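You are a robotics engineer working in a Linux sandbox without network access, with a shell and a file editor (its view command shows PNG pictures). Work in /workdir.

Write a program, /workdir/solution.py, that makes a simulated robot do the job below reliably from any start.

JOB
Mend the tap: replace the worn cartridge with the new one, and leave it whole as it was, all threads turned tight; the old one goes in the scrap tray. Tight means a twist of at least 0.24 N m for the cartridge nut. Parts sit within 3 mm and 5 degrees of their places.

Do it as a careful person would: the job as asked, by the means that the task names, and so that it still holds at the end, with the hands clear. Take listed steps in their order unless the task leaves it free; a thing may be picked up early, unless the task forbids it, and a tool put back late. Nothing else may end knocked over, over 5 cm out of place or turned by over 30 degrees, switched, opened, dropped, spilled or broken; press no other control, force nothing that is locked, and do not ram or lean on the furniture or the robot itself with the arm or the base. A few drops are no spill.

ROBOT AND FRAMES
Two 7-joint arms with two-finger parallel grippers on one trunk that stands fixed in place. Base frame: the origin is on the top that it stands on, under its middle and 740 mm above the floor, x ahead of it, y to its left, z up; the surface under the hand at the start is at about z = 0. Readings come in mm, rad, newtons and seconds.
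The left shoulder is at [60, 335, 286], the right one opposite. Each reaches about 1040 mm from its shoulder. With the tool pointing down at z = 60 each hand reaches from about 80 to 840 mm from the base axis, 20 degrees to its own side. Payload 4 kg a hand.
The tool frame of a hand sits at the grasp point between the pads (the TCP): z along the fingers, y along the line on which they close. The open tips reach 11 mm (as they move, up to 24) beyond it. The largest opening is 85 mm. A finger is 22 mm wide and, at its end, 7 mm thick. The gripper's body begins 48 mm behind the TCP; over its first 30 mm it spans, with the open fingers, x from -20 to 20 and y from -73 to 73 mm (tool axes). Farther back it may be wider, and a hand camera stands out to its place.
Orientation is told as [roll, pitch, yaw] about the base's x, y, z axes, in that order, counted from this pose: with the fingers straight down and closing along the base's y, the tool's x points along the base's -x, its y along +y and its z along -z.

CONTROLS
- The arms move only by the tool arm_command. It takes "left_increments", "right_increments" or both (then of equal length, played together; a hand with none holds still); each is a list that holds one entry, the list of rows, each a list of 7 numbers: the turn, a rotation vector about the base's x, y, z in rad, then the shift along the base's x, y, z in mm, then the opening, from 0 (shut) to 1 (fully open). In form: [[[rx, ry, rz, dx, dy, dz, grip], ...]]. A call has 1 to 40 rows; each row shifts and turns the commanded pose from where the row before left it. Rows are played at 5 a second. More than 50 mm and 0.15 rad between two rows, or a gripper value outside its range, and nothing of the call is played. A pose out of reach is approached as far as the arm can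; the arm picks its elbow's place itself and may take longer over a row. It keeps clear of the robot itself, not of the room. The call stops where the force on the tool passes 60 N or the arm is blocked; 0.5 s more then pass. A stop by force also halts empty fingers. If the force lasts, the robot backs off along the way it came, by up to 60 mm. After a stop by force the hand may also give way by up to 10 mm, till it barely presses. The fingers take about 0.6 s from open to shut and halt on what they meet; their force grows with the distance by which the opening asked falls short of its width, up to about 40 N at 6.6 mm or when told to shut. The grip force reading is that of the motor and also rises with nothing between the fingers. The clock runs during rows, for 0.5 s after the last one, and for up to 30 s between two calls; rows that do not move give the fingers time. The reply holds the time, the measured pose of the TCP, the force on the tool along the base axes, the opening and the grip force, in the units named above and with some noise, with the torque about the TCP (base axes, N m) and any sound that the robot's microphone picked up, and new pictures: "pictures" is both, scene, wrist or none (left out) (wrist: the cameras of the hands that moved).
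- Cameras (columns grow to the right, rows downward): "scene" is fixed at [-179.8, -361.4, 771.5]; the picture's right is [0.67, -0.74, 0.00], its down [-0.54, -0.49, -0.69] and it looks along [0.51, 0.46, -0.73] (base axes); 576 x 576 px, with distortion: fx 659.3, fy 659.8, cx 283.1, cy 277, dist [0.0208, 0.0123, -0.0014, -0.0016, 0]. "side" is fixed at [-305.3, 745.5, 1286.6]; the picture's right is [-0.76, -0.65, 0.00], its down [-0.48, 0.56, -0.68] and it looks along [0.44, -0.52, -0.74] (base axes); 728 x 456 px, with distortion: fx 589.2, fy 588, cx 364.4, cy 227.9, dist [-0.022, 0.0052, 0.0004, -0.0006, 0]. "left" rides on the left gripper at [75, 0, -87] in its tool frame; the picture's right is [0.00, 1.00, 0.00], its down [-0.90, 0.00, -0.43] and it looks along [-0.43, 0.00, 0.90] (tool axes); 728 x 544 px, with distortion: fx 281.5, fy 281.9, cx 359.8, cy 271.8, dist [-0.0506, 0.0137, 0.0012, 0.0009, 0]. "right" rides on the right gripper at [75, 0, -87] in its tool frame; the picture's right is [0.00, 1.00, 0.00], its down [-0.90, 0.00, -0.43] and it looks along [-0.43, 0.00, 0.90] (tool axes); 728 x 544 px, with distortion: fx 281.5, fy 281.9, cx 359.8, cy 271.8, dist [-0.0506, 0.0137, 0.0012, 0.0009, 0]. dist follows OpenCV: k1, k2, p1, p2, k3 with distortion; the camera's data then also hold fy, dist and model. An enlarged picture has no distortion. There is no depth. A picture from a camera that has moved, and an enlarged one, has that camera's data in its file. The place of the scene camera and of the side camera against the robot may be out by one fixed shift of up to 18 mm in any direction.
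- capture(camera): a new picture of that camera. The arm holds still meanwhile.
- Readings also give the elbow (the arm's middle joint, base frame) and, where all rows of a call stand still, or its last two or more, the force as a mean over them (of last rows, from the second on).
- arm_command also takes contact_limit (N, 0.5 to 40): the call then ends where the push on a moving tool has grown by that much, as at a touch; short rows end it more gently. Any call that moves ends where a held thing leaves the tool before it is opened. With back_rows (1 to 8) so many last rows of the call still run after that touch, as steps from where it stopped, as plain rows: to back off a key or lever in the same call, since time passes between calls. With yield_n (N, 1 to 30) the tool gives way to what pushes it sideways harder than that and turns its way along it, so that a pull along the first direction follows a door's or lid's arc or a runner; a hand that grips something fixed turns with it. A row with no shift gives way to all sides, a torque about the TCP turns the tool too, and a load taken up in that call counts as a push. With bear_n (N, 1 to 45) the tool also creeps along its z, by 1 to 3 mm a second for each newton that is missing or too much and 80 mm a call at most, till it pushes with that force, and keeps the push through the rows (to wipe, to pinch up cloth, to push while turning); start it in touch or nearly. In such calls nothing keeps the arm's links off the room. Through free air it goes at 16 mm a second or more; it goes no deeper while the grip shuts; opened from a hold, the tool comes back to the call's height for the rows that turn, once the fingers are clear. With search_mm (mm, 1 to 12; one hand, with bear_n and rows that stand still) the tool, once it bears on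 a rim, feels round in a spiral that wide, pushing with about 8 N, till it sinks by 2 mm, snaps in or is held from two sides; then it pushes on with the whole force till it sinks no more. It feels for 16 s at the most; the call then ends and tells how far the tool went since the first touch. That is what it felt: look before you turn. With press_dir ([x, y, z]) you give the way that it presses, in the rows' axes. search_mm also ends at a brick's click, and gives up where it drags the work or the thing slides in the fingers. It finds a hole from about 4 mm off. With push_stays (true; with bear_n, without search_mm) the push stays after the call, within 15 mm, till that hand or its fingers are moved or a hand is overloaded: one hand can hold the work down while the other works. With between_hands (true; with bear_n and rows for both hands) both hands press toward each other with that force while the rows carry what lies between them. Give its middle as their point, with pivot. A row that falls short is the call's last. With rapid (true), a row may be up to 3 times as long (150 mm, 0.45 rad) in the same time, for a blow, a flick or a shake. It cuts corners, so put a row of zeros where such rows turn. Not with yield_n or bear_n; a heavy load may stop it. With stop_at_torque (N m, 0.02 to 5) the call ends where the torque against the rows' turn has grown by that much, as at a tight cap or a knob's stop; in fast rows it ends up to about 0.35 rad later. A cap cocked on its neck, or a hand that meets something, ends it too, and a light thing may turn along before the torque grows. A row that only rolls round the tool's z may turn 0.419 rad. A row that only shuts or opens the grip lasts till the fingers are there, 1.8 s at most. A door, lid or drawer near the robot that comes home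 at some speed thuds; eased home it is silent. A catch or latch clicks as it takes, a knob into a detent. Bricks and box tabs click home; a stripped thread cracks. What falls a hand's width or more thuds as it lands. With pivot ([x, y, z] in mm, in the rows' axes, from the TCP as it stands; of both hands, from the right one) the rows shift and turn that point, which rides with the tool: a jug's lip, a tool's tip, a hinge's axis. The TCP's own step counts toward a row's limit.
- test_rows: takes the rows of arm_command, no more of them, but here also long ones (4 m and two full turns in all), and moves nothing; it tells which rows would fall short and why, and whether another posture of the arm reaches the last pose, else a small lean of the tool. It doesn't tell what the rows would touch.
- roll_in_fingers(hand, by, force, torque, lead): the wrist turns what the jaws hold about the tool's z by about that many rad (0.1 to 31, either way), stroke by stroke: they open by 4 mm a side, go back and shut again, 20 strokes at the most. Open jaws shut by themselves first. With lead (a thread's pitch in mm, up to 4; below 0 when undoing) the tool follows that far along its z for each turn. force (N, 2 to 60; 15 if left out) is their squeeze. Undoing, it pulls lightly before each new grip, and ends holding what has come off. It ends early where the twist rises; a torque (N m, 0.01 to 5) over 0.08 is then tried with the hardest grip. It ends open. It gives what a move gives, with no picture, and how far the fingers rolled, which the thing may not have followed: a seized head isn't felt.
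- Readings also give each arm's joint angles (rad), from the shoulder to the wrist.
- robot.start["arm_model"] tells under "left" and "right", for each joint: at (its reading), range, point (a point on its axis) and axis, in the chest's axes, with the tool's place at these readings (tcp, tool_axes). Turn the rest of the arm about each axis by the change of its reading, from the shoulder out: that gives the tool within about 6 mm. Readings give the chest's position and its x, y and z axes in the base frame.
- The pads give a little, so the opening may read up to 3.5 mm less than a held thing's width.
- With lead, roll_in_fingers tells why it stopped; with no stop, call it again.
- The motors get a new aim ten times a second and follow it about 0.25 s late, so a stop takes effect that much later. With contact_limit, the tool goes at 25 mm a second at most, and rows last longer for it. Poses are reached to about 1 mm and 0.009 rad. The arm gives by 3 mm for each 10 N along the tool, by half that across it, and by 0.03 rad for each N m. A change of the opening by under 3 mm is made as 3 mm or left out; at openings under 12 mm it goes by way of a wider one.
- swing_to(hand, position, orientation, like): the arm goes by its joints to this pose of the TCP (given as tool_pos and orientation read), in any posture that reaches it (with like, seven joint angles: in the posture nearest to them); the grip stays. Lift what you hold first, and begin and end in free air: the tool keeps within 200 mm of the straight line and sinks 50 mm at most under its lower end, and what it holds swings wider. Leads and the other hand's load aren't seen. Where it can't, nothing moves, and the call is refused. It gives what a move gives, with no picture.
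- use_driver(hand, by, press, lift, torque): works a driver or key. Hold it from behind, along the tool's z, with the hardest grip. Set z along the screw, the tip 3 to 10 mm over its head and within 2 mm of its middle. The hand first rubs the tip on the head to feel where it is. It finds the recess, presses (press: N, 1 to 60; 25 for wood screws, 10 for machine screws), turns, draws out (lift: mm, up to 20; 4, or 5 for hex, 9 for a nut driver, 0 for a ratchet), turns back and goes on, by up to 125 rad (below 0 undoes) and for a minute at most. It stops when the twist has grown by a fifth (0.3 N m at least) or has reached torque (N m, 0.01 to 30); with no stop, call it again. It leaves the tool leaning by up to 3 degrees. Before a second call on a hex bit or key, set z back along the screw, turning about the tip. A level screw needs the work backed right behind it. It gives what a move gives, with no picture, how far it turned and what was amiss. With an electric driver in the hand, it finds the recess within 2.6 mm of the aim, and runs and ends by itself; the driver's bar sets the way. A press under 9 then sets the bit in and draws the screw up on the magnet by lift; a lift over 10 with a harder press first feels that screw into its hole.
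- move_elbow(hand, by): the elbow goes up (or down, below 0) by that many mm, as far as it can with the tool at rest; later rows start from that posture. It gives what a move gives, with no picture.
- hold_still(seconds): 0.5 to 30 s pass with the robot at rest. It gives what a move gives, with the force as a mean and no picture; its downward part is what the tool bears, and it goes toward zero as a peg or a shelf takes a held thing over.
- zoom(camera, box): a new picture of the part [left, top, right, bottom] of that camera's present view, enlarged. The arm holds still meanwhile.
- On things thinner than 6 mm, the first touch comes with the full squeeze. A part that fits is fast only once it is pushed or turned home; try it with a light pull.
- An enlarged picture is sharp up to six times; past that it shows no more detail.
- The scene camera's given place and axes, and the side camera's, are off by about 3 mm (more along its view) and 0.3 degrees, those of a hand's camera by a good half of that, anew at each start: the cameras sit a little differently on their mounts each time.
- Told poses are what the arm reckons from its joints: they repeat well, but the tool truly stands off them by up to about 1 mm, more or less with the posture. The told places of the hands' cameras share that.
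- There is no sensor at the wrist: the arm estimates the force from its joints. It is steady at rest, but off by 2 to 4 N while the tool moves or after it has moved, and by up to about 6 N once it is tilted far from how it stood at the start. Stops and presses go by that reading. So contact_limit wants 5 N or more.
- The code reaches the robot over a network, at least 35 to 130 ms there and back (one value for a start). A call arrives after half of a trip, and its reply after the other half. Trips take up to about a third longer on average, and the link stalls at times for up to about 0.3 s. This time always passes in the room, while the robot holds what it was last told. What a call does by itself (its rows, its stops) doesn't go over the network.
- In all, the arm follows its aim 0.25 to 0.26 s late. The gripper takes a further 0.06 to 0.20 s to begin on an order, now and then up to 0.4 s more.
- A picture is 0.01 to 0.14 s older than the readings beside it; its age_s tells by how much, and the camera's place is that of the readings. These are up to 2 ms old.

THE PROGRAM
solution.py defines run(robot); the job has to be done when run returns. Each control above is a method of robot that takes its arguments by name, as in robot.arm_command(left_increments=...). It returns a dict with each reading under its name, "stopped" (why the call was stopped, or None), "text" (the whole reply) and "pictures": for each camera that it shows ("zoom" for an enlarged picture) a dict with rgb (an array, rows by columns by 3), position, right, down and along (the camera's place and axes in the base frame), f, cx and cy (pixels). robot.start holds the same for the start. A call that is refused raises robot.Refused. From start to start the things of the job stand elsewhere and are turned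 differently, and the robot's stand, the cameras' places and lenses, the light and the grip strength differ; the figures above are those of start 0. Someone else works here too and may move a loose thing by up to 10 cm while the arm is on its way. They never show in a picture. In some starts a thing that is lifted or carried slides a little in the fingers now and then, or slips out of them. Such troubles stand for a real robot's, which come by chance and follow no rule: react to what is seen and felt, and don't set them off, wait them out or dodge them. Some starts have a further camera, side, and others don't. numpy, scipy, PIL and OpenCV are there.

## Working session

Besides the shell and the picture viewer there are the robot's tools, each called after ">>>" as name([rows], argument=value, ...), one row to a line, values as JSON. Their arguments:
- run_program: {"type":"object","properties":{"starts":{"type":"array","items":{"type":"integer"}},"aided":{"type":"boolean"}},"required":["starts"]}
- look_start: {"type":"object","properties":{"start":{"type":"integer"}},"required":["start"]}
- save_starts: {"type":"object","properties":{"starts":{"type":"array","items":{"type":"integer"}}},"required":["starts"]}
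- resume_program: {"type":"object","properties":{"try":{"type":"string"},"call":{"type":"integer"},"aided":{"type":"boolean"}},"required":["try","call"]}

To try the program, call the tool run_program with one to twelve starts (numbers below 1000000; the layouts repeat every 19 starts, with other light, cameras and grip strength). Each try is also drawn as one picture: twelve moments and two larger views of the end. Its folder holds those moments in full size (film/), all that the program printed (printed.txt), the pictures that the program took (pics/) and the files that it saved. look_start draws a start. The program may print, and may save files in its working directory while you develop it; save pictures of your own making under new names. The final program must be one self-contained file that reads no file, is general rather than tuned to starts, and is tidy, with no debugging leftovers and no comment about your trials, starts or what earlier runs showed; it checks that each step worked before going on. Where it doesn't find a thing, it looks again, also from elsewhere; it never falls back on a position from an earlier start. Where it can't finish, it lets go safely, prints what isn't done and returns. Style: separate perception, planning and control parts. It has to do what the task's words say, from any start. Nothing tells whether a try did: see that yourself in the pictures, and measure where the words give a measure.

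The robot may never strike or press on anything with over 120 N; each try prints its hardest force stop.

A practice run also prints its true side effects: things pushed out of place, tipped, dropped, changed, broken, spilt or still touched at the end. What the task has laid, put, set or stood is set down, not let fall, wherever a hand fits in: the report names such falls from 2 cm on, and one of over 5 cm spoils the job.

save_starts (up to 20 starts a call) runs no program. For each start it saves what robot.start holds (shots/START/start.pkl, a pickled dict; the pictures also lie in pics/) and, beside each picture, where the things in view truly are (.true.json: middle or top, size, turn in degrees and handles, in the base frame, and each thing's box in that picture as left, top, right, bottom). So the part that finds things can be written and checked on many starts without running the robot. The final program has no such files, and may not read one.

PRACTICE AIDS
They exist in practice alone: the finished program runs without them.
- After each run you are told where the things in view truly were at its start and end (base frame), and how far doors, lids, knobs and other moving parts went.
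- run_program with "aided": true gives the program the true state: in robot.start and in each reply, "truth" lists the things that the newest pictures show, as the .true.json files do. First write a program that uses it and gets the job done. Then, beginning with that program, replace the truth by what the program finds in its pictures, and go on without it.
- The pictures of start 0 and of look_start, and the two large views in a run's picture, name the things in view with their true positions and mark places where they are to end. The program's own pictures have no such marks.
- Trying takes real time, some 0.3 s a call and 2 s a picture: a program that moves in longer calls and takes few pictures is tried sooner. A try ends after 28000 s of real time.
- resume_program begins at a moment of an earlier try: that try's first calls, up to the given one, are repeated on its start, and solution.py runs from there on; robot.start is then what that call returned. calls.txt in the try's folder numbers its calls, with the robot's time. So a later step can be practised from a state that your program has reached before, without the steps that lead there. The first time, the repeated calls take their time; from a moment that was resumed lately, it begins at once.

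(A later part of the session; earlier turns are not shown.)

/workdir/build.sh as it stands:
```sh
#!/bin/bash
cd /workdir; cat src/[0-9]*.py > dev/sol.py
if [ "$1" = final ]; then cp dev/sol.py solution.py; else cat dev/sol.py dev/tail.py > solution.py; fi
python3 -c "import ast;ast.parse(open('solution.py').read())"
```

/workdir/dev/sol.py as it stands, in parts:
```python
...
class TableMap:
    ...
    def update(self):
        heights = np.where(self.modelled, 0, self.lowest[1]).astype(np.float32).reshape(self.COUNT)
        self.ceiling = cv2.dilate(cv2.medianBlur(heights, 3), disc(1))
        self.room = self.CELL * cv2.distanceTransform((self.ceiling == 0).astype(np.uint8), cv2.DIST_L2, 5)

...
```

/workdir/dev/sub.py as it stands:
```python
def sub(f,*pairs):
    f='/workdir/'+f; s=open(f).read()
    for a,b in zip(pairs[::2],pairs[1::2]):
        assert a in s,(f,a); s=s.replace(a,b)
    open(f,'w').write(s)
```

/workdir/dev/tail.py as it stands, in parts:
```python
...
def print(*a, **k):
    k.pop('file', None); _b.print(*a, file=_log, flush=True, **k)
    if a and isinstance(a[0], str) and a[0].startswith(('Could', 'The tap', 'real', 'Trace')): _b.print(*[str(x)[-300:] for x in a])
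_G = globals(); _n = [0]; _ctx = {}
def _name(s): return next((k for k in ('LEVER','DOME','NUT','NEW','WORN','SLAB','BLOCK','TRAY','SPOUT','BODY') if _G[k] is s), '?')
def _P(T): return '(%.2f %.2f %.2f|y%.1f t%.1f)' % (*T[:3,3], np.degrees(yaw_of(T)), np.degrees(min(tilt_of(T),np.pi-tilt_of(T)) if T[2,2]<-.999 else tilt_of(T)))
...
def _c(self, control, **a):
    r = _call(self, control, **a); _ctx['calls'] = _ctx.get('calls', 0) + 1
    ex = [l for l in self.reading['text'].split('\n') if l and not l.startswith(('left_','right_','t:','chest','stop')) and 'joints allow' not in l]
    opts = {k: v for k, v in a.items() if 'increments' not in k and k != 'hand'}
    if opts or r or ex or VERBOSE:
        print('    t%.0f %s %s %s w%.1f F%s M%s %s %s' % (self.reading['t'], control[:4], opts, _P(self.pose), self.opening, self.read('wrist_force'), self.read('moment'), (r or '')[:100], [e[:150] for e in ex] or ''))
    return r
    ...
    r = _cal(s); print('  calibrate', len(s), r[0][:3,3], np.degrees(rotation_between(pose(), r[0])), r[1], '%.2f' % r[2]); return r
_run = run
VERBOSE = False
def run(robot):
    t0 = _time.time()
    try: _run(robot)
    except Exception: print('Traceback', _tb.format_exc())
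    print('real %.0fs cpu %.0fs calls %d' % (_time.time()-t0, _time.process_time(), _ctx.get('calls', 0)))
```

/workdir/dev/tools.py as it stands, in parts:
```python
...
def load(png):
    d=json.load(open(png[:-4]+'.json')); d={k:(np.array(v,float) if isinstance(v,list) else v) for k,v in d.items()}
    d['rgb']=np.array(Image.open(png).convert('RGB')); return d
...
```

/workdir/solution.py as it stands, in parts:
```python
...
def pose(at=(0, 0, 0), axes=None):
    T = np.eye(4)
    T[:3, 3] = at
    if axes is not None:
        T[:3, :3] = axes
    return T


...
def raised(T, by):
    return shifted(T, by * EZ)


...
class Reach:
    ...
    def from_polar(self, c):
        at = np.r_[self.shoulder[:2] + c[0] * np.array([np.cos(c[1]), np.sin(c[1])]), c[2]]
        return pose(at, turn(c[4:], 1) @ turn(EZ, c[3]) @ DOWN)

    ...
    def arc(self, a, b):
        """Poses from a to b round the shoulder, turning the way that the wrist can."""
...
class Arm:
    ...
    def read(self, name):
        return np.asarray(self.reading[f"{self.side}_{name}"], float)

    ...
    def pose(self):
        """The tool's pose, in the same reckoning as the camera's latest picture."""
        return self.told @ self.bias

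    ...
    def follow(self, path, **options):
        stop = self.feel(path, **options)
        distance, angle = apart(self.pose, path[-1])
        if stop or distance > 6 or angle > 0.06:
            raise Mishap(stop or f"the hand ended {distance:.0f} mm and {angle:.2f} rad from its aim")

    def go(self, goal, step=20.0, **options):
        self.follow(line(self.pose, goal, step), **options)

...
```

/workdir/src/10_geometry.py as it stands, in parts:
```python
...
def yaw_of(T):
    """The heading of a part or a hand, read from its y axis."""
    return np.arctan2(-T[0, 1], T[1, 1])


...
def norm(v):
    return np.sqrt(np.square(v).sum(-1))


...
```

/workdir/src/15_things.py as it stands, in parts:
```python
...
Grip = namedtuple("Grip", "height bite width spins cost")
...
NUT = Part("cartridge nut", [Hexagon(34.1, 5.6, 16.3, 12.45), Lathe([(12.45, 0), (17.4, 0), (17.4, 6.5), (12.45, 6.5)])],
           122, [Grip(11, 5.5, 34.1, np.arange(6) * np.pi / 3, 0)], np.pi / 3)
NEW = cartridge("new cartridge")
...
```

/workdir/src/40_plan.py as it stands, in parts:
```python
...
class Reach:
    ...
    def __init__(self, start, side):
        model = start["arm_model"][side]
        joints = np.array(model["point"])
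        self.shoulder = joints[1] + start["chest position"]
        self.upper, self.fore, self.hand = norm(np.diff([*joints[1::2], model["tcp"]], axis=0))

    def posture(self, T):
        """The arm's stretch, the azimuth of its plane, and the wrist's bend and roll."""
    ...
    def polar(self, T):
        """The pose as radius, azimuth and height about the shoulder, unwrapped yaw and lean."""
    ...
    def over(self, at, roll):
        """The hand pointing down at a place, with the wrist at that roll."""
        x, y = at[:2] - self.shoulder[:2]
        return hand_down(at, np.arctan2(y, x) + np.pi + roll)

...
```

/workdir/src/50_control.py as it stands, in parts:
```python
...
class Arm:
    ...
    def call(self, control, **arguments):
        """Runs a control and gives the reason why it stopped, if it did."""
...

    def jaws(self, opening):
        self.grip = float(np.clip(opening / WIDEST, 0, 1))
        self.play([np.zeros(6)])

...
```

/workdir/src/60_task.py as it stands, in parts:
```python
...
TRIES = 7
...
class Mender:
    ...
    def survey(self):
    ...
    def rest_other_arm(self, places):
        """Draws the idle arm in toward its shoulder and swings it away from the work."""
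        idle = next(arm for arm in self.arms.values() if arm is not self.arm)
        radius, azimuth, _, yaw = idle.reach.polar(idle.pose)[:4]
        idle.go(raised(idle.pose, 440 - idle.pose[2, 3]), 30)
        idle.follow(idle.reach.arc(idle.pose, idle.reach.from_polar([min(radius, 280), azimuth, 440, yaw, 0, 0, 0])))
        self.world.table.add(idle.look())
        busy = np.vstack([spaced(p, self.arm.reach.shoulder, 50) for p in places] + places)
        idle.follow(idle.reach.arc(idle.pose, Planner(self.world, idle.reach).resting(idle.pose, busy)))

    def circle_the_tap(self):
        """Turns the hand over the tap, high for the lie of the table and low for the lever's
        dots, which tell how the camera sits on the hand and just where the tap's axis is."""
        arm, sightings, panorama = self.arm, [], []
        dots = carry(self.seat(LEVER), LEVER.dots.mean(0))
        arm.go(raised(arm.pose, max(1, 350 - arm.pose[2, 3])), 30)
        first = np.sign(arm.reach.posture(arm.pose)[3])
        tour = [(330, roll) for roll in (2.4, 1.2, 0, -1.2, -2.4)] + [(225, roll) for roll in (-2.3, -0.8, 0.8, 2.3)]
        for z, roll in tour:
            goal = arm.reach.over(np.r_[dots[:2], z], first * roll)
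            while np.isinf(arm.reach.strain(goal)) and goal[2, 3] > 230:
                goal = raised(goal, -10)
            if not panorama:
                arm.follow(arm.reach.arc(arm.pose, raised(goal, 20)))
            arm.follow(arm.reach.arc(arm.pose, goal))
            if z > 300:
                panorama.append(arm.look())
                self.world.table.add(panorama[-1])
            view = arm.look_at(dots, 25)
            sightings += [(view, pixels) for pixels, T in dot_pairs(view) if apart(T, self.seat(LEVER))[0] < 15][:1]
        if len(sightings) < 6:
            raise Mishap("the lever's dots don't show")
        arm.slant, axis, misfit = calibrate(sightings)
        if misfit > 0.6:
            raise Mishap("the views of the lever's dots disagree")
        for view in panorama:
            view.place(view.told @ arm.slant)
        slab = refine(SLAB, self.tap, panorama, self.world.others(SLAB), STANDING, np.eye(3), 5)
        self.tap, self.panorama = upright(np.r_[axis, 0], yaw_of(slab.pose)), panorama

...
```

```bash
cd /workdir && python3 -c "
import pickle,numpy as np
np.set_printoptions(precision=3,suppress=True,linewidth=200)
for n in (0,4):
  s=pickle.load(open(f'shots/{n}/start.pkl','rb'))
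  for side in ('left','right'):
    m=s['arm_model'][side]
    print(n,side, s[side+'_tool_pos'], s[side+'_joint angles'], s[side+'_elbow'])
    for k in m: print(k, np.array(m[k]).round(3).tolist())
"; head -c 2500 runs/018_start4/calls.txt; ls runs/018_start4 | head -30
```

```text
0 left [418.2, 192.0, 359.5] [-0.049, 0.204, -0.518, 1.491, 0.101, 1.473, 2.67] [141.9, 340.2, 699.2]
at [-0.049, 0.204, -0.519, 1.49, 0.101, 1.472, 2.67]
range [[-3.054, 3.054], [-2.199, 2.199], [-3.054, 3.054], [0.035, 2.531], [-3.054, 3.054], [-2.042, 2.042], [-3.054, 3.054]]
point [[60.0, 330.0, -128.3], [59.7, 335.4, 0.0], [101.9, 343.8, 206.1], [141.6, 340.2, 412.8], [323.6, 240.4, 393.4], [417.5, 192.4, 383.2], [417.8, 192.1, 215.7]]
axis [[0.0, 0.0, -1.0], [-0.049, 0.999, 0.0], [0.202, 0.01, 0.979], [0.443, 0.891, -0.1], [0.887, -0.452, -0.096], [0.454, 0.891, 0.0], [0.002, -0.001, -1.0]]
1 3.6 s arm_command
2 6.0 s arm_command
3 6.1 s capture
4 7.0 s arm_command
5 7.8 s arm_command
6 10.2 s arm_command
7 11.0 s arm_command
8 11.1 s capture
9 11.2 s zoom
10 13.7 s arm_command
11 13.7 s capture
12 13.9 s zoom
13 16.4 s arm_command
14 16.4 s capture
15 16.6 s zoom
16 19.0 s arm_command
17 19.3 s capture
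18 19.5 s zoom
19 21.9 s arm_command
20 21.9 s capture
21 22.1 s zoom
22 24.2 s arm_command
23 24.3 s zoom
24 25.1 s arm_command
25 25.9 s arm_command
26 27.1 s arm_command
27 28.5 s arm_command
28 29.2 s arm_command
29 30.0 s arm_command
30 30.1 s capture
31 30.3 s zoom
32 32.8 s arm_command
33 32.8 s capture
34 33.0 s zoom
35 35.4 s arm_command
36 35.5 s capture
37 35.7 s zoom
38 38.1 s arm_command
39 38.2 s capture
40 38.4 s zoom
41 40.8 s arm_command
42 40.9 s capture
43 41.0 s zoom
44 42.5 s arm_command
45 43.2 s arm_command
46 44.2 s arm_command
47 45.6 s arm_command
48 46.4 s arm_command
49 47.1 s arm_command
50 47.2 s capture
51 47.4 s zoom
52 49.8 s arm_command
53 49.9 s capture
54 50.1 s zoom
55 52.5 s arm_command
56 52.6 s capture
57 52.8 s zoom
58 55.1 s arm_command
59 55.2 s capture
60 55.4 s zoom
61 57.8 s arm_command
62 57.9 s capture
63 58.1 s zoom
64 59.8 s arm_command
65 59.9 s zoom
66 60.7 s arm_command
67 61.5 s arm_command
68 62.7 s arm_command
69 64.0 s arm_command
70 64.8 s arm_command
71 65.6 s arm_command
72 65.7 s capture
73 65.9 s zoom
74 68.3 s arm_command
75 68.4 s capture
76 68.6 s zoom
77 71.0 s arm_command
78 71.0 s capture
79 71.2 s zoom
80 73.8 s arm_command
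81 73.9 s capture
82 74.0 s zoom
83 76.5 s arm_command
84 76.5 s capture
85 76.7 s zoom
86 77.9 s arm_command
87 78.7 s arm_command
88 79.7 s arm_command
89 81.0 s arm_command
90 81.8 s arm_command
91 82.6 s arm_command
92 82.7 s capture
93 82.9 s zoom
94 85.3 s arm_command
95 85.3 s capture
96 85.5 s zoom
97 87.9 s arm_command
98 88.0 s capture
99 88.2 s zoom
100 90.6 s arm_command
101 90.7 s capture
102 90.9 s zoom
103 93.3 s arm_command
104 93.4 s capture
105 93.6 s zoom
106 95.1 s arm_command
107 95.9 s arm_command
108 96.9 s arm_command
109 98.2 s arm_command
110 99.0 s arm_command
111 99.8 s arm_command
112 99.9 s capture
113 100.1 s zoom
114 102.5 s arm_command
115 102.6 s capture
116 102.8 s zoom
117 105.2 s arm_command
118 105.3 s capture
119 105.5 s zoom
120 107.9 s arm_command
121 108.0 s capture
122 108.2 s zoom
123 110.6 s arm_command
124 110.7 s capture
125 110.9 s zoom
126 112.3 s arm_command
127 113.1 s arm_command
128 114.1 s arm_command
1calls.txt
film
film.png
log.txt
pics
printed.txt
solution.pyTraceback (most recent call last):
  File "<string>", line 9, in <module>
    for k in m: print(k, np.array(m[k]).round(3).tolist())
                         ~~~~~~~~~~~~~~~~~~~~^^^
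numpy._core._exceptions._UFuncOutputCastingError: Cannot cast ufunc 'multiply' output from dtype('float64') to dtype('bool') with casting rule 'same_kind'
```

```bash
cd /workdir && python3 - <<'E'
import sys; sys.path.insert(0,'dev')
from sub import sub
sub('dev/tail.py', """%s %s %s w%.1f F%s M%s %s %s' % (self.reading['t'], control[:4], opts, _P(self.pose), self.opening, self.read('wrist_force'), self.read('moment'),""",
 """%s %s %s w%.1f F%s q%s %s %s' % (self.reading['t'], self.side[0] + ' ' + control[:4], opts, _P(self.pose), self.opening, self.read('wrist_force'), self.read('joint angles'),""",
 "VERBOSE = False", "VERBOSE = True")
sub('src/15_things.py', "Grip(11, 5.5, 34.1", "Grip(11, 4.8, 34.1")
sub('src/60_task.py', """        idle.go(raised(idle.pose, 440 - idle.pose[2, 3]), 30)
        idle.follow(idle.reach.arc(idle.pose, idle.reach.from_polar([min(radius, 280), azimuth, 440, yaw, 0, 0, 0])))
""", """        idle.follow(idle.reach.arc(idle.pose, idle.reach.from_polar([min(radius, 280), azimuth, 440, yaw, 0, 0, 0])))
""")
E
./build.sh; cp solution.py /tmp/full.py
cat >> solution.py <<'E'
def run(robot):
    m = Mender(robot)
    global TRIES; TRIES = 1
    try: m.survey()
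    except Exception: print('Traceback', _tb.format_exc())
E
```

```text
(no output)
```

>>> run_program(starts=[4,3])

```text
start 4: the program ran to its end; ended at 25 s after 23 calls; force stops 0; side effects: none; picture: runs/019_start4/film.png
truly, at the start (base frame, mm): new cartridge middle [499.0, -266.0, 34.0], turned 74.0 degrees; dome cover middle [270.0, -30.0, 134.0], turned -90.0 degrees; tap lever middle [239.0, -30.0, 160.0], turned -90.0 degrees; scrap top [53.0, -142.0, 4.0], turned -105.0 degrees; leaflet middle [582.0, 164.0, 133.0], turned -79.0 degrees
truly, at the end (base frame, mm): new cartridge middle [499.0, -266.0, 34.0], turned 74.0 degrees; dome cover middle [270.0, -30.0, 134.0], turned -90.0 degrees; tap lever middle [239.0, -30.0, 160.0], turned -90.0 degrees; scrap top [53.0, -142.0, 4.0], turned -105.0 degrees; scrap tray middle [53.0, -142.0, 15.0], turned -105.0 degrees; leaflet middle [582.0, 164.0, 133.0], turned -79.0 degrees
Traceback                       ~^^^^^^^^^^^^^^^
  File "solution.py", line 1452, in survey
    self.persist(self.circle_the_tap)
    ~~~~~~~~~~~~^^^^^^^^^^^^^^^^^^^^^
  File "solution.py", line 1410, in persist
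    raise Stuck(f"it did not work in {TRIES} tries")
<run_path>.Stuck: it did not work in 1 tries

start 3: the program ran to its end; ended at 49 s after 35 calls; force stops 0; side effects: none; picture: runs/019_start3/film.png
truly, at the start (base frame, mm): new cartridge middle [441.0, -275.0, 34.0], turned 19.0 degrees; dome cover middle [354.0, -184.0, 134.0], turned -45.0 degrees; tap lever middle [331.0, -206.0, 160.0], turned -45.0 degrees; scrap top [264.0, -486.0, 4.0], turned -63.0 degrees; leaflet middle [390.0, 123.0, 133.0], turned -31.0 degrees; scrap tray middle [264.0, -486.0, 15.0], turned -63.0 degrees
truly, at the end (base frame, mm): new cartridge middle [441.0, -275.0, 34.0], turned 19.0 degrees; dome cover middle [354.0, -184.0, 134.0], turned -45.0 degrees; tap lever middle [331.0, -206.0, 160.0], turned -45.0 degrees; scrap top [264.0, -486.0, 4.0], turned -63.0 degrees; scrap tray middle [264.0, -486.0, 15.0], turned -63.0 degrees; leaflet middle [390.0, 123.0, 133.0], turned -31.0 degrees; pine offcut middle [848.0, -198.0, 10.0], turned -46.0 degrees
```

```bash
cd /workdir && cut -c1-230 runs/019_start4/log.txt | head -30; cut -c1-200 runs/019_start3/log.txt; python3 -c "
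import pickle,numpy as np
np.set_printoptions(precision=3,suppress=True,linewidth=200)
for n in range(19):
  s=pickle.load(open(f'shots/{n}/start.pkl','rb'))
  print(n,[ (s[side+'_tool_pos'], s[side+'_joint angles'][:4]) for side in ('left','right')])
print(s['arm_model']['right'])
"
```

```text
    t5 l arm_ {} (304.87 195.14 440.96|y0.1 t0.0) w85.0 F[ 0.3 -2.1 -1. ] q[ 0.14 -0.07 -0.32  1.5  -0.02  1.71  2.68]  
    t7 l arm_ {} (304.92 195.32 441.00|y0.1 t0.0) w85.0 F[ 0.1 -1.9 -0.9] q[ 0.14 -0.07 -0.32  1.5  -0.02  1.71  2.68]  
    t8 r arm_ {} (364.29 -281.44 387.68|y0.0 t0.0) w85.0 F[ 0.6  0.8 -0.9] q[ 1.98 -0.5   1.19  1.64  0.46  1.68  2.36]  
    t10 r arm_ {} (268.80 -34.81 349.68|y12.4 t0.3) w85.0 F[ 0.4 -2.1 -1.6] q[ 2.98 -0.35  1.68  1.62  0.35  1.49  2.03]  
    t11 r arm_ {} (269.91 -34.92 330.38|y12.4 t0.4) w85.0 F[-0.7 -0.6 -1.5] q[ 2.99 -0.36  1.7   1.67  0.36  1.43  2.03]  
    t13 r arm_ {} (269.81 -35.18 330.12|y-55.8 t0.2) w85.0 F[ 1.8 -1.3 -1.2] q[ 3.02 -0.28  1.83  1.68  0.28  1.39  0.94]  
    t16 r arm_ {} (269.50 -35.17 330.30|y-125.2 t0.1) w85.0 F[-0.4 -2.3 -2.3] q[ 3.03 -0.28  1.84  1.68  0.27  1.4  -0.26]  
    t19 r arm_ {} (269.89 -35.08 329.74|y166.2 t0.2) w85.0 F[-0.7 -1.7 -0.4] q[ 3.02 -0.27  1.84  1.68  0.27  1.39 -1.46]  
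    t21 r arm_ {} (269.55 -34.95 329.87|y97.6 t0.4) w85.0 F[ 0.8 -1.7 -0.1] q[ 3.06 -0.26  1.91  1.67  0.24  1.39 -2.63]  
    t23 r arm_ {} (269.01 -36.75 235.33|y102.8 t0.2) w85.0 F[ 0.1  0.2 -1.6] q[ 3.06 -0.68  1.56  1.9   0.7   1.32 -3.06]  ['right hand out of reach, approached as far as the arm can: row 3 (row 3: joint 1, 7 at its end (1 is at t
Trying again: the hand ended 10 mm and 0.01 rad from its aim.
    t24 r arm_ {} (269.11 -36.85 235.43|y102.7 t0.1) w85.0 F[ 0.  -0.5 -1.6] q[ 3.06 -0.67  1.56  1.9   0.7   1.32 -3.06]  
    t25 r arm_ {} (269.21 -36.45 260.53|y102.7 t0.3) w85.0 F[ 0.9 -1.5 -2. ] q[ 3.03 -0.6   1.56  1.85  0.62  1.34 -2.98]  
Traceback Traceback (most recent call last):
  File "solution.py", line 1906, in run
    try: m.survey()
         ~~~~~~~~^^
  File "solution.py", line 1880, in g
    t0=_time.time(); r = f(self, *a, **k); print(' ', fn, show(self, a, r), '[%.1fs]' % (_time.time()-t0)); return r
                         ~^^^^^^^^^^^^^^^
  File "solution.py", line 1452, in survey
    self.persist(self.circle_the_tap)
    ~~~~~~~~~~~~^^^^^^^^^^^^^^^^^^^^^
  File "solution.py", line 1410, in persist
    raise Stuck(f"it did not work in {TRIES} tries")
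<run_path>.Stuck: it did not work in 1 tries

    t5 l arm_ {} (279.81 157.50 439.82|y-0.0 t0.1) w85.0 F[-0.2 -0.2  1.4] q[ 0.53 -0.07 -0.12  1.51 -0.01  1.71  2.49]  
    t6 l arm_ {} (280.52 156.72 439.33|y-0.0 t0.0) w85.0 F[-0.1 -0.2  1.2] q[ 0.53 -0.07 -0.12  1.5  -0.01  1.71  2.49]  
    t7 r arm_ {} (343.16 -524.82 361.08|y-0.0 t0.0) w85.0 F[0.2 0.3 0.1] q[-0.34  0.07  0.29  1.62 -0.02  1.46 -2.51]  
    t10 r arm_ {} (351.93 -184.20 349.78|y69.7 t0.1) w85.0 F[ 0.6 -1.6 -2.5] q[ 0.23  0.04 -0.23  1.68  0.01  1.42 -2.39]  
    t10 r arm_ {} (352.63 -185.30 329.88|y69.7 t0.5) w85.0 F[-0.5 -1.1 -2.4] q[ 0.24  0.06 -0.23  1.73  0.02  1.36 -2.4 ]  
    t13 r arm_ {} (352.49 -185.12 330.94|y138.1 t0.4) w85.0 F[-1.3 -1.1 -0.3] q[ 0.19  0.05 -0.27  1.73  0.01  1.35 -1.2 ]  
    t16 r arm_ {} (351.62 -185.05 329.95|y-153.1 t0.3) w85.0 F[-1.3  0.5 -4. ] q[ 0.15  0.05 -0.32  1.73  0.02  1.35 -0.01]  
    t19 r arm_ {} (352.06 -183.97 330.29|y-84.0 t0.3) w85.0 F[-0.5 -0.4 -1.2] q[ 0.12  0.06 -0.37  1.73  0.02  1.36  1.19]  
    t21 r arm_ {} (352.69 -185.42 330.54|y-15.4 t0.1) w85.0 F[-1.4 -1.8 -1.9] q[ 0.06  0.06 -0.42  1.73  0.02  1.35  2.4 ]  
    t23 r arm_ {} (351.94 -184.30 224.99|y-21.0 t0.1) w85.0 F[-1.  -0.7 -2.4] q[ 0.1   0.17 -0.41  1.98  0.08  1.01  2.22]  
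    t26 r arm_ {} (353.00 -184.38 225.75|y-107.2 t0.5) w85.0 F[-0.1 -2.2 -2.2] q[ 0.26  0.15 -0.23  1.99  0.05  1.    0.76]  
    t29 r arm_ {} (353.14 -184.81 224.24|y161.2 t0.5) w85.0 F[ 0.1  0.8 -1.7] q[ 0.41  0.14 -0.05  1.99  0.01  1.   -0.79]  
    t32 r arm_ {} (351.80 -185.15 224.79|y75.7 t0.2) w85.0 F[ 0.4 -0.6 -2.1] q[ 0.55  0.14  0.1   2.   -0.02  1.   -2.25]  
  calibrate 9 [0.35 0.34 0.47] [-0.1   0.04  0.  ] [ 353.26 -183.98] 0.11
    t38 r arm_ {} (351.32 -184.99 224.78|y75.7 t0.0) w85.0 F[ 0.3 -0.8 -1.9] q[ 0.55  0.14  0.1   2.   -0.02  1.   -2.25]  
    t40 r arm_ {} (442.62 -291.58 144.98|y48.6 t0.0) w85.0 F[ 0.3 -1.1 -0.5] q[ 0.3   0.39  0.27  1.97 -0.14  0.8  -2.24]  
    t45 r arm_ {} (443.27 -291.32 145.40|y-173.3 t0.1) w85.0 F[ 1.9 -1.3 -1. ] q[-0.15  0.42 -0.34  1.94  0.2   0.81 -0.18]  
    t49 r arm_ {} (443.46 -291.13 144.36|y-59.1 t0.2) w85.0 F[ 0.  -0.1 -1.3] q[-0.52  0.56 -0.88  1.93  0.55  0.91  1.47]  
  #1 anyhow NEW (446.52 -290.52 4.23|y108.3 t28.6) s=0.62  [3.7s]
  survey ('right', '(353.26 -183.98 0.00|y44.9 t0.0)', {'SPOUT': '(353.26 -183.98 0.00|y10.9 t0.0)', 'BLOCK': '(565.20 -297.33 0.00|y44.8 t0.0)', 'TRAY': '(263.03 -487.28 -0.00|y117.2 t0.0)', 'NEW': '
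0 [([418.2, 192.0, 359.5], [-0.049, 0.204, -0.518, 1.491]), ([353.7, -129.3, 414.2], [0.215, 0.122, -0.445, 1.4])]
1 [([293.2, 236.1, 426.9], [0.705, -0.159, 0.262, 1.614]), ([366.3, -84.6, 385.4], [0.679, 0.187, 0.009, 1.398])]
2 [([431.0, 331.0, 394.0], [2.073, -0.422, 1.59, 1.463]), ([367.8, -79.0, 374.6], [0.457, 0.213, -0.288, 1.41])]
3 [([540.4, -57.7, 310.3], [0.658, 0.817, -0.065, 0.611]), ([343.4, -524.6, 359.7], [-0.337, 0.07, 0.293, 1.62])]
4 [([540.1, 60.1, 352.2], [0.379, 0.621, -0.305, 0.871]), ([364.0, -281.4, 385.7], [1.983, -0.501, 1.19, 1.648])]
5 [([335.7, 169.0, 385.1], [0.405, 0.016, -0.12, 1.593]), ([351.1, -135.5, 433.0], [0.583, 0.091, -0.002, 1.361])]
6 [([311.3, 210.6, 407.3], [0.504, -0.089, 0.058, 1.621]), ([365.2, -90.5, 386.2], [0.408, 0.194, -0.323, 1.4])]
7 [([336.0, 169.9, 391.6], [0.429, 0.014, -0.096, 1.574]), ([431.9, -158.7, 363.1], [-0.014, 0.283, -0.609, 1.398])]
8 [([291.8, 237.8, 427.8], [1.114, -0.208, 0.559, 1.625]), ([375.2, -30.8, 309.8], [0.681, 0.312, -0.106, 1.475])]
9 [([460.1, 17.8, 367.8], [0.564, 0.485, -0.18, 1.033]), ([367.9, -399.7, 430.5], [-0.082, 0.003, 0.145, 1.459])]
10 [([379.0, 538.5, 397.5], [-0.148, 0.162, 0.536, 1.408]), ([376.5, 1.9, 337.8], [0.846, 0.353, 0.061, 1.325])]
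11 [([415.1, 197.2, 342.0], [-0.199, 0.225, -0.702, 1.546]), ([357.8, -115.6, 389.0], [0.26, 0.148, -0.431, 1.449])]
12 [([380.0, 498.3, 420.8], [0.096, 0.12, 0.689, 1.389]), ([375.6, 20.6, 310.8], [0.836, 0.393, 0.003, 1.349])]
13 [([318.4, 200.3, 403.2], [0.653, -0.066, 0.176, 1.614]), ([360.1, -109.6, 391.0], [0.328, 0.157, -0.367, 1.429])]
14 [([369.7, -70.8, 424.0], [0.817, 0.513, -0.213, 0.81]), ([317.9, -331.3, 386.3], [1.536, -0.454, 0.965, 1.749])]
15 [([460.1, 289.7, 347.3], [-0.616, 0.37, -1.037, 1.461]), ([453.2, -80.8, 372.5], [0.412, 0.38, -0.244, 1.185])]
16 [([361.7, 104.0, 396.3], [0.396, 0.164, -0.298, 1.4]), ([327.2, -186.1, 406.5], [0.48, -0.026, -0.01, 1.566])]
17 [([541.1, 41.6, 346.7], [0.445, 0.646, -0.225, 0.834]), ([369.4, -273.8, 344.5], [2.096, -0.606, 1.21, 1.752])]
18 [([369.3, -71.9, 425.3], [0.819, 0.515, -0.215, 0.801]), ([352.9, -468.3, 366.3], [-0.239, 0.019, 0.213, 1.649])]
{'at': [-0.23911, 0.01972, 0.21276, 1.64881, -0.00471, 1.47253, -2.6906], 'range': [[-3.05433, 3.05433], [-2.19911, 2.19911], [-3.05433, 3.05433], [0.03491, 2.53073], [-3.05433, 3.05433], [-2.04204, 2.04204], [-3.05433, 3.05433]], 'point': [[60.0, -330.0, -128.3], [58.7, -335.2, 0.0], [61.3, -342.4, 210.4], [68.1, -337.6, 420.7], [257.5, -422.6, 400.4], [352.4, -468.5, 390.1], [352.6, -468.3, 222.7]], 'axis': [[0.0, 0.0, 1.0], [0.2368, 0.9716, 0.0], [-0.0192, 0.0047, -0.9998], [0.4366, 0.8996, -0.0042], [-0.8952, 0.4349, 0.0972], [0.437, 0.8994, 0.0006], [-0.001, -0.0001, 1.0]], 'slides': [False, False, False, False, False, False, False], 'tcp': [352.7, -468.3, 80.6], 'tool_axes': [[-1.0, 0.0013, -0.001], [0.0013, 1.0, 0.0001], [0.001, 0.0001, -1.0]]}
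```

```bash
cd /workdir && python3 - <<'E'
import sys; sys.path.insert(0,'dev')
from sub import sub
sub('src/40_plan.py', """        self.upper, self.fore, self.hand = norm(np.diff([*joints[1::2], model["tcp"]], axis=0))
""", """        self.upper, self.fore, self.hand = norm(np.diff([*joints[1::2], model["tcp"]], axis=0))
        self.sense = np.sign(model["axis"][0][2])
""")
sub('src/50_control.py', """    def jaws(self, opening):""", """    def straighten(self):
        \"\"\"In free air, brings an elbow that stands out sideways up into the plane of the arm.\"\"\"
        joints, sense = self.read("joint angles"), self.reach.sense
        if abs(joints[2]) > 0.9:
            goal = self.reach.over(self.pose[:3, 3], sense * np.clip(joints[6], -2.3, 2.3))
            _, azimuth, bend, roll = self.reach.posture(goal)
            self.call("swing_to", hand=self.side, position=goal[:3, 3].tolist(), orientation=[0, 0, yaw_of(goal)],
                      like=[sense * azimuth, 0.1, 0, joints[3], 0, bend, sense * roll])

    def jaws(self, opening):""")
sub('src/60_task.py', """        radius, azimuth, _, yaw = idle.reach.polar(idle.pose)[:4]
""", """        idle.straighten()
        radius, azimuth, _, yaw = idle.reach.polar(idle.pose)[:4]
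""", """        arm.go(raised(arm.pose, max(1, 350 - arm.pose[2, 3])), 30)
""", """        arm.go(raised(arm.pose, max(1, 350 - arm.pose[2, 3])), 30)
        arm.straighten()
""")
sub('dev/tail.py', """_run = run
""", """class _Pk(_pickle.Pickler):
    def persistent_id(self, o):
        if isinstance(o, Shape): return _name(o) if _name(o) != '?' else None
        if o is _ctx.get('robot'): return 'robot'
class _Un(_pickle.Unpickler):
    def persistent_load(self, k): return _ctx['robot'] if k == 'robot' else _G[k]
    def find_class(self, m, n): return _G[n] if n in _G and isinstance(_G[n], type) and not m.startswith(('numpy', 'builtins')) else super().find_class(m, n)
class _Count:
    def __init__(self, r): self._r, self.start, self.Refused, self.n = r, r.start, r.Refused, 0
    def __getattr__(self, k):
        f = getattr(self._r, k)
        def g(**a):
            self.n += 1; return f(**a)
        return g
import types as _types
_mod = _types.ModuleType('devsol'); _mod.__dict__.update(_G); _sys.modules['devsol'] = _mod
for _o in list(_G.values()):
    if isinstance(_o, type) and _o.__module__ == __name__: _o.__module__ = 'devsol'
_steps = Mender.steps
def _msteps(self):
    out = []
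    for k, (name, step) in enumerate(_steps(self)):
        def g(k=k, name=name, step=step):
            if RESUME and k <= RESUME[1]:
                if k == RESUME[1]:
                    self.__dict__.update(_Un(open(RESUME[0] + '/state%d.pkl' % k, 'rb')).load())
                    for a in self.arms.values(): a.reading = self.robot.start
                return
            step()
            for v in self.panorama + [a.first_view for a in self.arms.values()]: v.blurs = {}
            if SAVE: _Pk(open('state%d.pkl' % k, 'wb')).dump(self.__dict__)
            print('== step %d done (%s) call %d t=%.0f' % (k, name, self.robot.n, self.arm.reading['t']))
        out.append((name, g))
    return out
Mender.steps = _msteps
_mi = Mender.__init__
def _minit(self, robot):
    if RESUME: self.robot = robot
    else: _mi(self, robot)
Mender.__init__ = _minit
RESUME = None
SAVE = True
_run = run
""", "    try: _run(robot)\n", "    robot = _ctx['robot'] = _Count(robot)\n    try: _run(robot)\n")
E
./build.sh; df -h /workdir | tail -1; nproc; du -sh runs
```

```text
/dev/vda        252G  2.0G   80G   3% /
2
439M	runs
```

>>> run_program(starts=[4,1])

```text
start 4: the program ran to its end; ended at 107 s after 79 calls; force stops 0; side effects: none; picture: runs/020_start4/film.png
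truly, at the start (base frame, mm): new cartridge middle [499.0, -266.0, 34.0], turned 74.0 degrees; dome cover middle [270.0, -30.0, 134.0], turned -90.0 degrees; tap lever middle [239.0, -30.0, 160.0], turned -90.0 degrees; scrap top [53.0, -142.0, 4.0], turned -105.0 degrees; leaflet middle [582.0, 164.0, 133.0], turned -79.0 degrees
truly, at the end (base frame, mm): new cartridge middle [499.0, -266.0, 34.0], turned 74.0 degrees; dome cover middle [270.0, -30.0, 134.0], turned -90.0 degrees; tap lever middle [303.0, 402.0, 12.0], turned 34.0 degrees; worn cartridge middle [270.0, -30.0, 121.0], turned -90.0 degrees; scrap top [53.0, -142.0, 4.0], turned -105.0 degrees; leaflet middle [582.0, 164.0, 133.0], turned -79.0 degrees; scrap tray middle [53.0, -142.0, 15.0], turned -105.0 degrees
Could not take off the lever: it did not work in 7 tries.
real 217s cpu 12s calls 59

start 1: the program ran to its end; ended at 254 s after 117 calls; force stops 0; side effects: none; picture: runs/020_start1/film.png
truly, at the start (base frame, mm): new cartridge middle [299.0, -90.0, 34.0], turned -72.0 degrees; dome cover middle [320.0, 120.0, 134.0], turned -90.0 degrees; tap lever middle [289.0, 120.0, 160.0], turned -90.0 degrees; scrap top [179.0, 18.0, 4.0], turned -92.0 degrees; scrap tray middle [179.0, 18.0, 15.0], turned -92.0 degrees
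truly, at the end (base frame, mm): new cartridge middle [299.0, -90.0, 34.0], turned -72.0 degrees; cartridge nut middle [331.0, 67.0, 57.0], turned -51.0 degrees; dome cover middle [520.0, -20.0, 9.0], turned -56.0 degrees; tap lever middle [134.0, 165.0, 16.0], turned -61.0 degrees; worn cartridge middle [320.0, 120.0, 121.0], turned -90.0 degrees; scrap top [179.0, 18.0, 4.0], turned -92.0 degrees; scrap tray middle [179.0, 18.0, 15.0], turned -92.0 degrees; leaflet middle [585.0, 349.0, 133.0], turned -90.0 degrees
Could not unscrew the nut: it did not work in 7 tries.
real 597s cpu 17s calls 89
```

```bash
cd /workdir && cut -c1-210 runs/020_start4/log.txt | sed -n '1,4p;18,200p'
```

```text
    t4 l arm_ {} (303.37 194.94 440.06|y0.2 t0.3) w85.0 F[ 1.8 -1.8 -0.1] q[ 0.14 -0.08 -0.32  1.5  -0.02  1.71  2.68]  
    t5 l arm_ {} (304.09 194.95 440.35|y-0.0 t0.0) w85.0 F[ 0.7 -2.8  0.4] q[ 0.14 -0.07 -0.32  1.5  -0.02  1.71  2.68]  
    t6 r arm_ {} (364.29 -281.54 387.68|y0.0 t0.0) w85.0 F[-1.  -0.8 -1.2] q[ 1.98 -0.5   1.19  1.64  0.46  1.68  2.36]  
    t11 r swin {'position': [364.293770686086, -281.5374642786755, 387.6802841181065], 'orientation': [0, 0, np.float64(-0.6883348312842499)], 'like': [np.float64(0.15325782230554402), 0.1, 0, np.float64(1.644)
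    t54 r arm_ {} (430.36 -257.93 144.96|y53.7 t0.1) w85.0 F[-1.6  0.  -0.5] q[ 0.43  0.39  0.32  1.99 -0.17  0.8  -2.22]  
    t59 r arm_ {} (430.85 -257.41 144.65|y-169.1 t0.3) w85.0 F[ 0.9 -1.6  1. ] q[-0.01  0.4  -0.26  1.97  0.14  0.79 -0.14]  
    t63 r arm_ {} (430.52 -256.90 145.68|y-54.8 t0.2) w85.0 F[-1.2 -0.2 -1.1] q[-0.36  0.5  -0.77  1.96  0.46  0.87  1.53]  
  #1 anyhow NEW (499.89 -266.36 -0.37|y163.4 t0.7) s=0.68  [0.9s]
  survey ('right', '(270.68 -29.98 0.00|y0.1 t0.0)', {'SPOUT': '(270.68 -29.98 0.00|y-33.9 t0.0)', 'BLOCK': '(341.48 -259.69 0.00|y0.1 t0.0)', 'TRAY': '(53.56 -141.82 -0.00|y75.0 t0.0)', 'NEW': '(499.89 -266.36
== step 0 done (find the tap, the tray and the new cartridge) call 37 t=63
  grasp ('LEVER', ('w45 p0 c0.0', '(270.68 -29.98 170.79|y-172.4 t0.0)')) [0.1s]
    t69 r arm_ {} (270.53 -30.45 230.27|y-172.3 t0.2) w85.0 F[-0.3 -2.8 -1.7] q[ 0.55  0.27 -0.5   1.85  0.15  1.06 -0.98]  
    t70 r arm_ {} (270.64 -30.55 230.17|y-172.3 t0.1) w61.1 F[-0.2 -3.  -1.6] q[ 0.55  0.27 -0.51  1.85  0.15  1.06 -0.98]  
  #2 standing LEVER (270.55 -30.09 144.00|y-0.4 t0.0) s=0.76  [0.3s]
    t71 r arm_ {} (270.31 -29.95 202.63|y-172.6 t0.2) w61.1 F[-0.2 -1.4 -0.4] q[ 0.57  0.31 -0.49  1.9   0.18  0.98 -1.02]  
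    t73 r arm_ {'contact_limit': 9} (270.41 -29.66 171.63|y-173.3 t0.2) w61.1 F[ 0.  -2.4  0.7] q[ 0.56  0.36 -0.5   1.96  0.22  0.87 -1.06]  
    t74 r arm_ {} (270.81 -30.55 170.73|y-172.8 t0.2) w61.1 F[ 0.2 -2.2  0.6] q[ 0.57  0.36 -0.5   1.96  0.23  0.88 -1.06]  
    t75 r arm_ {} (270.51 -29.66 170.43|y-172.8 t0.2) w61.1 F[-0.5 -2.3 -0.4] q[ 0.56  0.36 -0.5   1.96  0.22  0.87 -1.06]  
    t77 r arm_ {} (270.61 -30.16 170.63|y-172.8 t0.0) w44.6 F[-0.7 -2.4  0.2] q[ 0.56  0.36 -0.5   1.96  0.22  0.87 -1.06]  
    t79 r arm_ {} (270.11 -29.76 230.93|y-172.8 t0.0) w44.6 F[-1.4 -0.4 -3.6] q[ 0.53  0.27 -0.53  1.85  0.15  1.06 -0.99]  ['heard: pop']
  #3 held LEVER (269.85 -29.26 203.84|y-1.4 t0.0) s=0.69 moved [-0.33 -0.05  0.25] [0.   0.08 0.99] [0.2s]
    t81 r arm_ {} (279.68 93.63 230.12|y-153.3 t0.1) w44.6 F[-1.  -0.3 -2.5] q[ 0.74  0.53 -0.56  1.49  0.29  1.21 -0.87]  ['right hand out of reach, approached as far as the arm can: row 5 (row 5: the arm woul
Trying again: the hand ended 163 mm and 0.21 rad from its aim.
    t82 r arm_ {} (279.28 93.33 231.32|y-153.4 t0.0) w44.6 F[-0.6 -0.7 -1.9] q[ 0.73  0.53 -0.56  1.49  0.29  1.2  -0.88]  
    t83 r arm_ {} (279.38 93.23 231.32|y-153.4 t0.0) w44.6 F[-0.6 -0.6 -1.9] q[ 0.73  0.53 -0.56  1.5   0.29  1.2  -0.88]  ['right hand out of reach, approached as far as the arm can: row 2 (row 2: the arm woul
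Letting go where it is: the hand ended 164 mm and 0.21 rad from its aim.
    t84 r arm_ {'contact_limit': 7} (279.48 93.53 228.02|y-153.4 t0.0) w44.6 F[-3.  -0.9 -0.1] q[ 0.73  0.53 -0.56  1.5   0.29  1.2  -0.88]  ['right hand out of reach, approached as far as the arm can: row 3 (r
    t85 r arm_ {'contact_limit': 7} (279.48 93.53 228.22|y-153.4 t0.0) w44.6 F[-3.  -1.  -0.2] q[ 0.73  0.53 -0.56  1.5   0.29  1.2  -0.88]  ['right hand out of reach, approached as far as the arm can: row 1 (r
    t86 r arm_ {} (279.48 93.53 228.32|y-153.4 t0.0) w52.8 F[-3.1 -0.8  0.5] q[ 0.73  0.53 -0.56  1.5   0.29  1.2  -0.88]  ['heard: thud']
    t87 r arm_ {} (279.38 93.43 230.72|y-153.4 t0.0) w52.8 F[-2.  -2.1 -1.9] q[ 0.73  0.53 -0.56  1.5   0.29  1.2  -0.88]  ['right hand out of reach, approached as far as the arm can: row 1 (row 1: the arm woul
    t88 r arm_ {} (279.38 93.43 230.72|y-153.4 t0.0) w85.0 F[-1.9 -2.  -1.9] q[ 0.73  0.53 -0.56  1.5   0.29  1.2  -0.88]  
    t89 r arm_ {} (279.38 93.43 230.72|y-153.4 t0.0) w85.0 F[-1.9 -2.  -1.9] q[ 0.73  0.53 -0.56  1.5   0.29  1.2  -0.88]  ['right hand out of reach, approached as far as the arm can: row 1 (row 1: the arm woul
Trying again: the hand ended 163 mm and 2.90 rad from its aim.
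    t90 r arm_ {} (279.38 93.43 230.72|y-153.4 t0.0) w85.0 F[-1.9 -2.  -1.9] q[ 0.73  0.53 -0.56  1.5   0.29  1.2  -0.88]  
    t90 r arm_ {} (279.38 93.23 231.92|y-153.4 t0.0) w85.0 F[-0.2 -1.5 -1.3] q[ 0.73  0.53 -0.56  1.49  0.29  1.2  -0.87]  ['right hand out of reach, approached as far as the arm can: row 1 (row 1: the arm woul
    t91 r arm_ {} (279.38 93.23 231.72|y-153.4 t0.0) w85.0 F[-0.2 -1.6 -1.3] q[ 0.73  0.53 -0.56  1.49  0.29  1.2  -0.87]  
    t92 r arm_ {} (279.38 93.23 231.72|y-153.4 t0.0) w85.0 F[-0.3 -1.4 -1.3] q[ 0.73  0.53 -0.56  1.49  0.29  1.2  -0.87]  ['right hand out of reach, approached as far as the arm can: row 1 (row 1: the arm woul
Trying again: the hand ended 162 mm and 2.90 rad from its aim.
    t93 r arm_ {} (279.38 93.23 231.72|y-153.4 t0.0) w85.0 F[-0.2 -1.6 -1.3] q[ 0.73  0.53 -0.56  1.49  0.29  1.2  -0.87]  
    t94 r arm_ {} (279.38 93.23 231.72|y-153.4 t0.0) w85.0 F[-0.2 -1.6 -1.3] q[ 0.73  0.53 -0.56  1.49  0.29  1.2  -0.87]  ['right hand out of reach, approached as far as the arm can: row 1 (row 1: the arm woul
    t94 r arm_ {} (279.38 93.23 231.72|y-153.4 t0.0) w85.0 F[-0.3 -1.5 -1.4] q[ 0.73  0.53 -0.56  1.49  0.29  1.2  -0.87]  
    t95 r arm_ {} (279.38 93.23 231.72|y-153.4 t0.0) w85.0 F[-0.2 -1.6 -1.4] q[ 0.73  0.53 -0.56  1.49  0.29  1.2  -0.87]  ['right hand out of reach, approached as far as the arm can: row 1 (row 1: the arm woul
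Trying again: the hand ended 162 mm and 2.90 rad from its aim.
    t96 r arm_ {} (279.38 93.23 231.72|y-153.4 t0.0) w85.0 F[-0.3 -1.6 -1.4] q[ 0.73  0.53 -0.56  1.49  0.29  1.2  -0.87]  
    t97 r arm_ {} (279.38 93.23 231.72|y-153.4 t0.0) w85.0 F[-0.3 -1.6 -1.3] q[ 0.73  0.53 -0.56  1.49  0.29  1.2  -0.87]  ['right hand out of reach, approached as far as the arm can: row 1 (row 1: the arm woul
    t98 r arm_ {} (279.38 93.23 231.72|y-153.4 t0.0) w85.0 F[-0.2 -1.6 -1.3] q[ 0.73  0.53 -0.56  1.49  0.29  1.2  -0.87]  
    t98 r arm_ {} (279.38 93.23 231.72|y-153.4 t0.0) w85.0 F[-0.2 -1.6 -1.3] q[ 0.73  0.53 -0.56  1.49  0.29  1.2  -0.87]  ['right hand out of reach, approached as far as the arm can: row 1 (row 1: the arm woul
Trying again: the hand ended 162 mm and 2.90 rad from its aim.
    t99 r arm_ {} (279.38 93.23 231.72|y-153.4 t0.0) w85.0 F[-0.2 -1.7 -1.4] q[ 0.73  0.53 -0.56  1.49  0.29  1.2  -0.87]  
    t100 r arm_ {} (279.38 93.23 231.72|y-153.4 t0.0) w85.0 F[-0.2 -1.5 -1.4] q[ 0.73  0.53 -0.56  1.49  0.29  1.2  -0.87]  ['right hand out of reach, approached as far as the arm can: row 1 (row 1: the arm wou
    t101 r arm_ {} (279.38 93.23 231.72|y-153.4 t0.0) w85.0 F[-0.2 -1.6 -1.4] q[ 0.73  0.53 -0.56  1.49  0.29  1.2  -0.87]  
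    t102 r arm_ {} (279.38 93.23 231.72|y-153.4 t0.0) w85.0 F[-0.2 -1.5 -1.4] q[ 0.73  0.53 -0.56  1.49  0.29  1.2  -0.87]  ['right hand out of reach, approached as far as the arm can: row 1 (row 1: the arm wou
Trying again: the hand ended 162 mm and 2.90 rad from its aim.
    t102 r arm_ {} (279.38 93.23 231.72|y-153.4 t0.0) w85.0 F[-0.2 -1.5 -1.4] q[ 0.73  0.53 -0.56  1.49  0.29  1.2  -0.87]  
    t103 r arm_ {} (279.38 93.23 231.72|y-153.4 t0.0) w85.0 F[-0.1 -1.5 -1.3] q[ 0.73  0.53 -0.56  1.49  0.29  1.2  -0.87]  ['right hand out of reach, approached as far as the arm can: row 1 (row 1: the arm wou
    t104 r arm_ {} (279.38 93.23 231.72|y-153.4 t0.0) w85.0 F[-0.2 -1.5 -1.3] q[ 0.73  0.53 -0.56  1.49  0.29  1.2  -0.87]  
    t105 r arm_ {} (279.38 93.23 231.72|y-153.4 t0.0) w85.0 F[-0.2 -1.5 -1.4] q[ 0.73  0.53 -0.56  1.49  0.29  1.2  -0.87]  ['right hand out of reach, approached as far as the arm can: row 1 (row 1: the arm wou
Trying again: the hand ended 162 mm and 2.90 rad from its aim.
    t106 r arm_ {} (279.38 93.23 231.72|y-153.4 t0.0) w85.0 F[-0.1 -1.6 -1.3] q[ 0.73  0.53 -0.56  1.49  0.29  1.2  -0.87]  
    t106 r arm_ {} (279.38 93.23 231.72|y-153.4 t0.0) w85.0 F[-0.2 -1.5 -1.4] q[ 0.73  0.53 -0.56  1.49  0.29  1.2  -0.87]  ['right hand out of reach, approached as far as the arm can: row 1 (row 1: the arm wou
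Could not take off the lever: it did not work in 7 tries.
Not done: take off the lever; take off the dome cover; unscrew the nut; put the worn cartridge in the scrap tray; put in the new cartridge; screw the nut tight; push on the dome cover; push on the lever.
    t107 r arm_ {} (279.28 93.23 231.72|y-153.4 t0.0) w85.0 F[-0.2 -1.6 -1.3] q[ 0.73  0.53 -0.56  1.49  0.29  1.2  -0.87]  ['right hand out of reach, approached as far as the arm can: row 1 (row 1: the arm wou
real 217s cpu 12s calls 59
```

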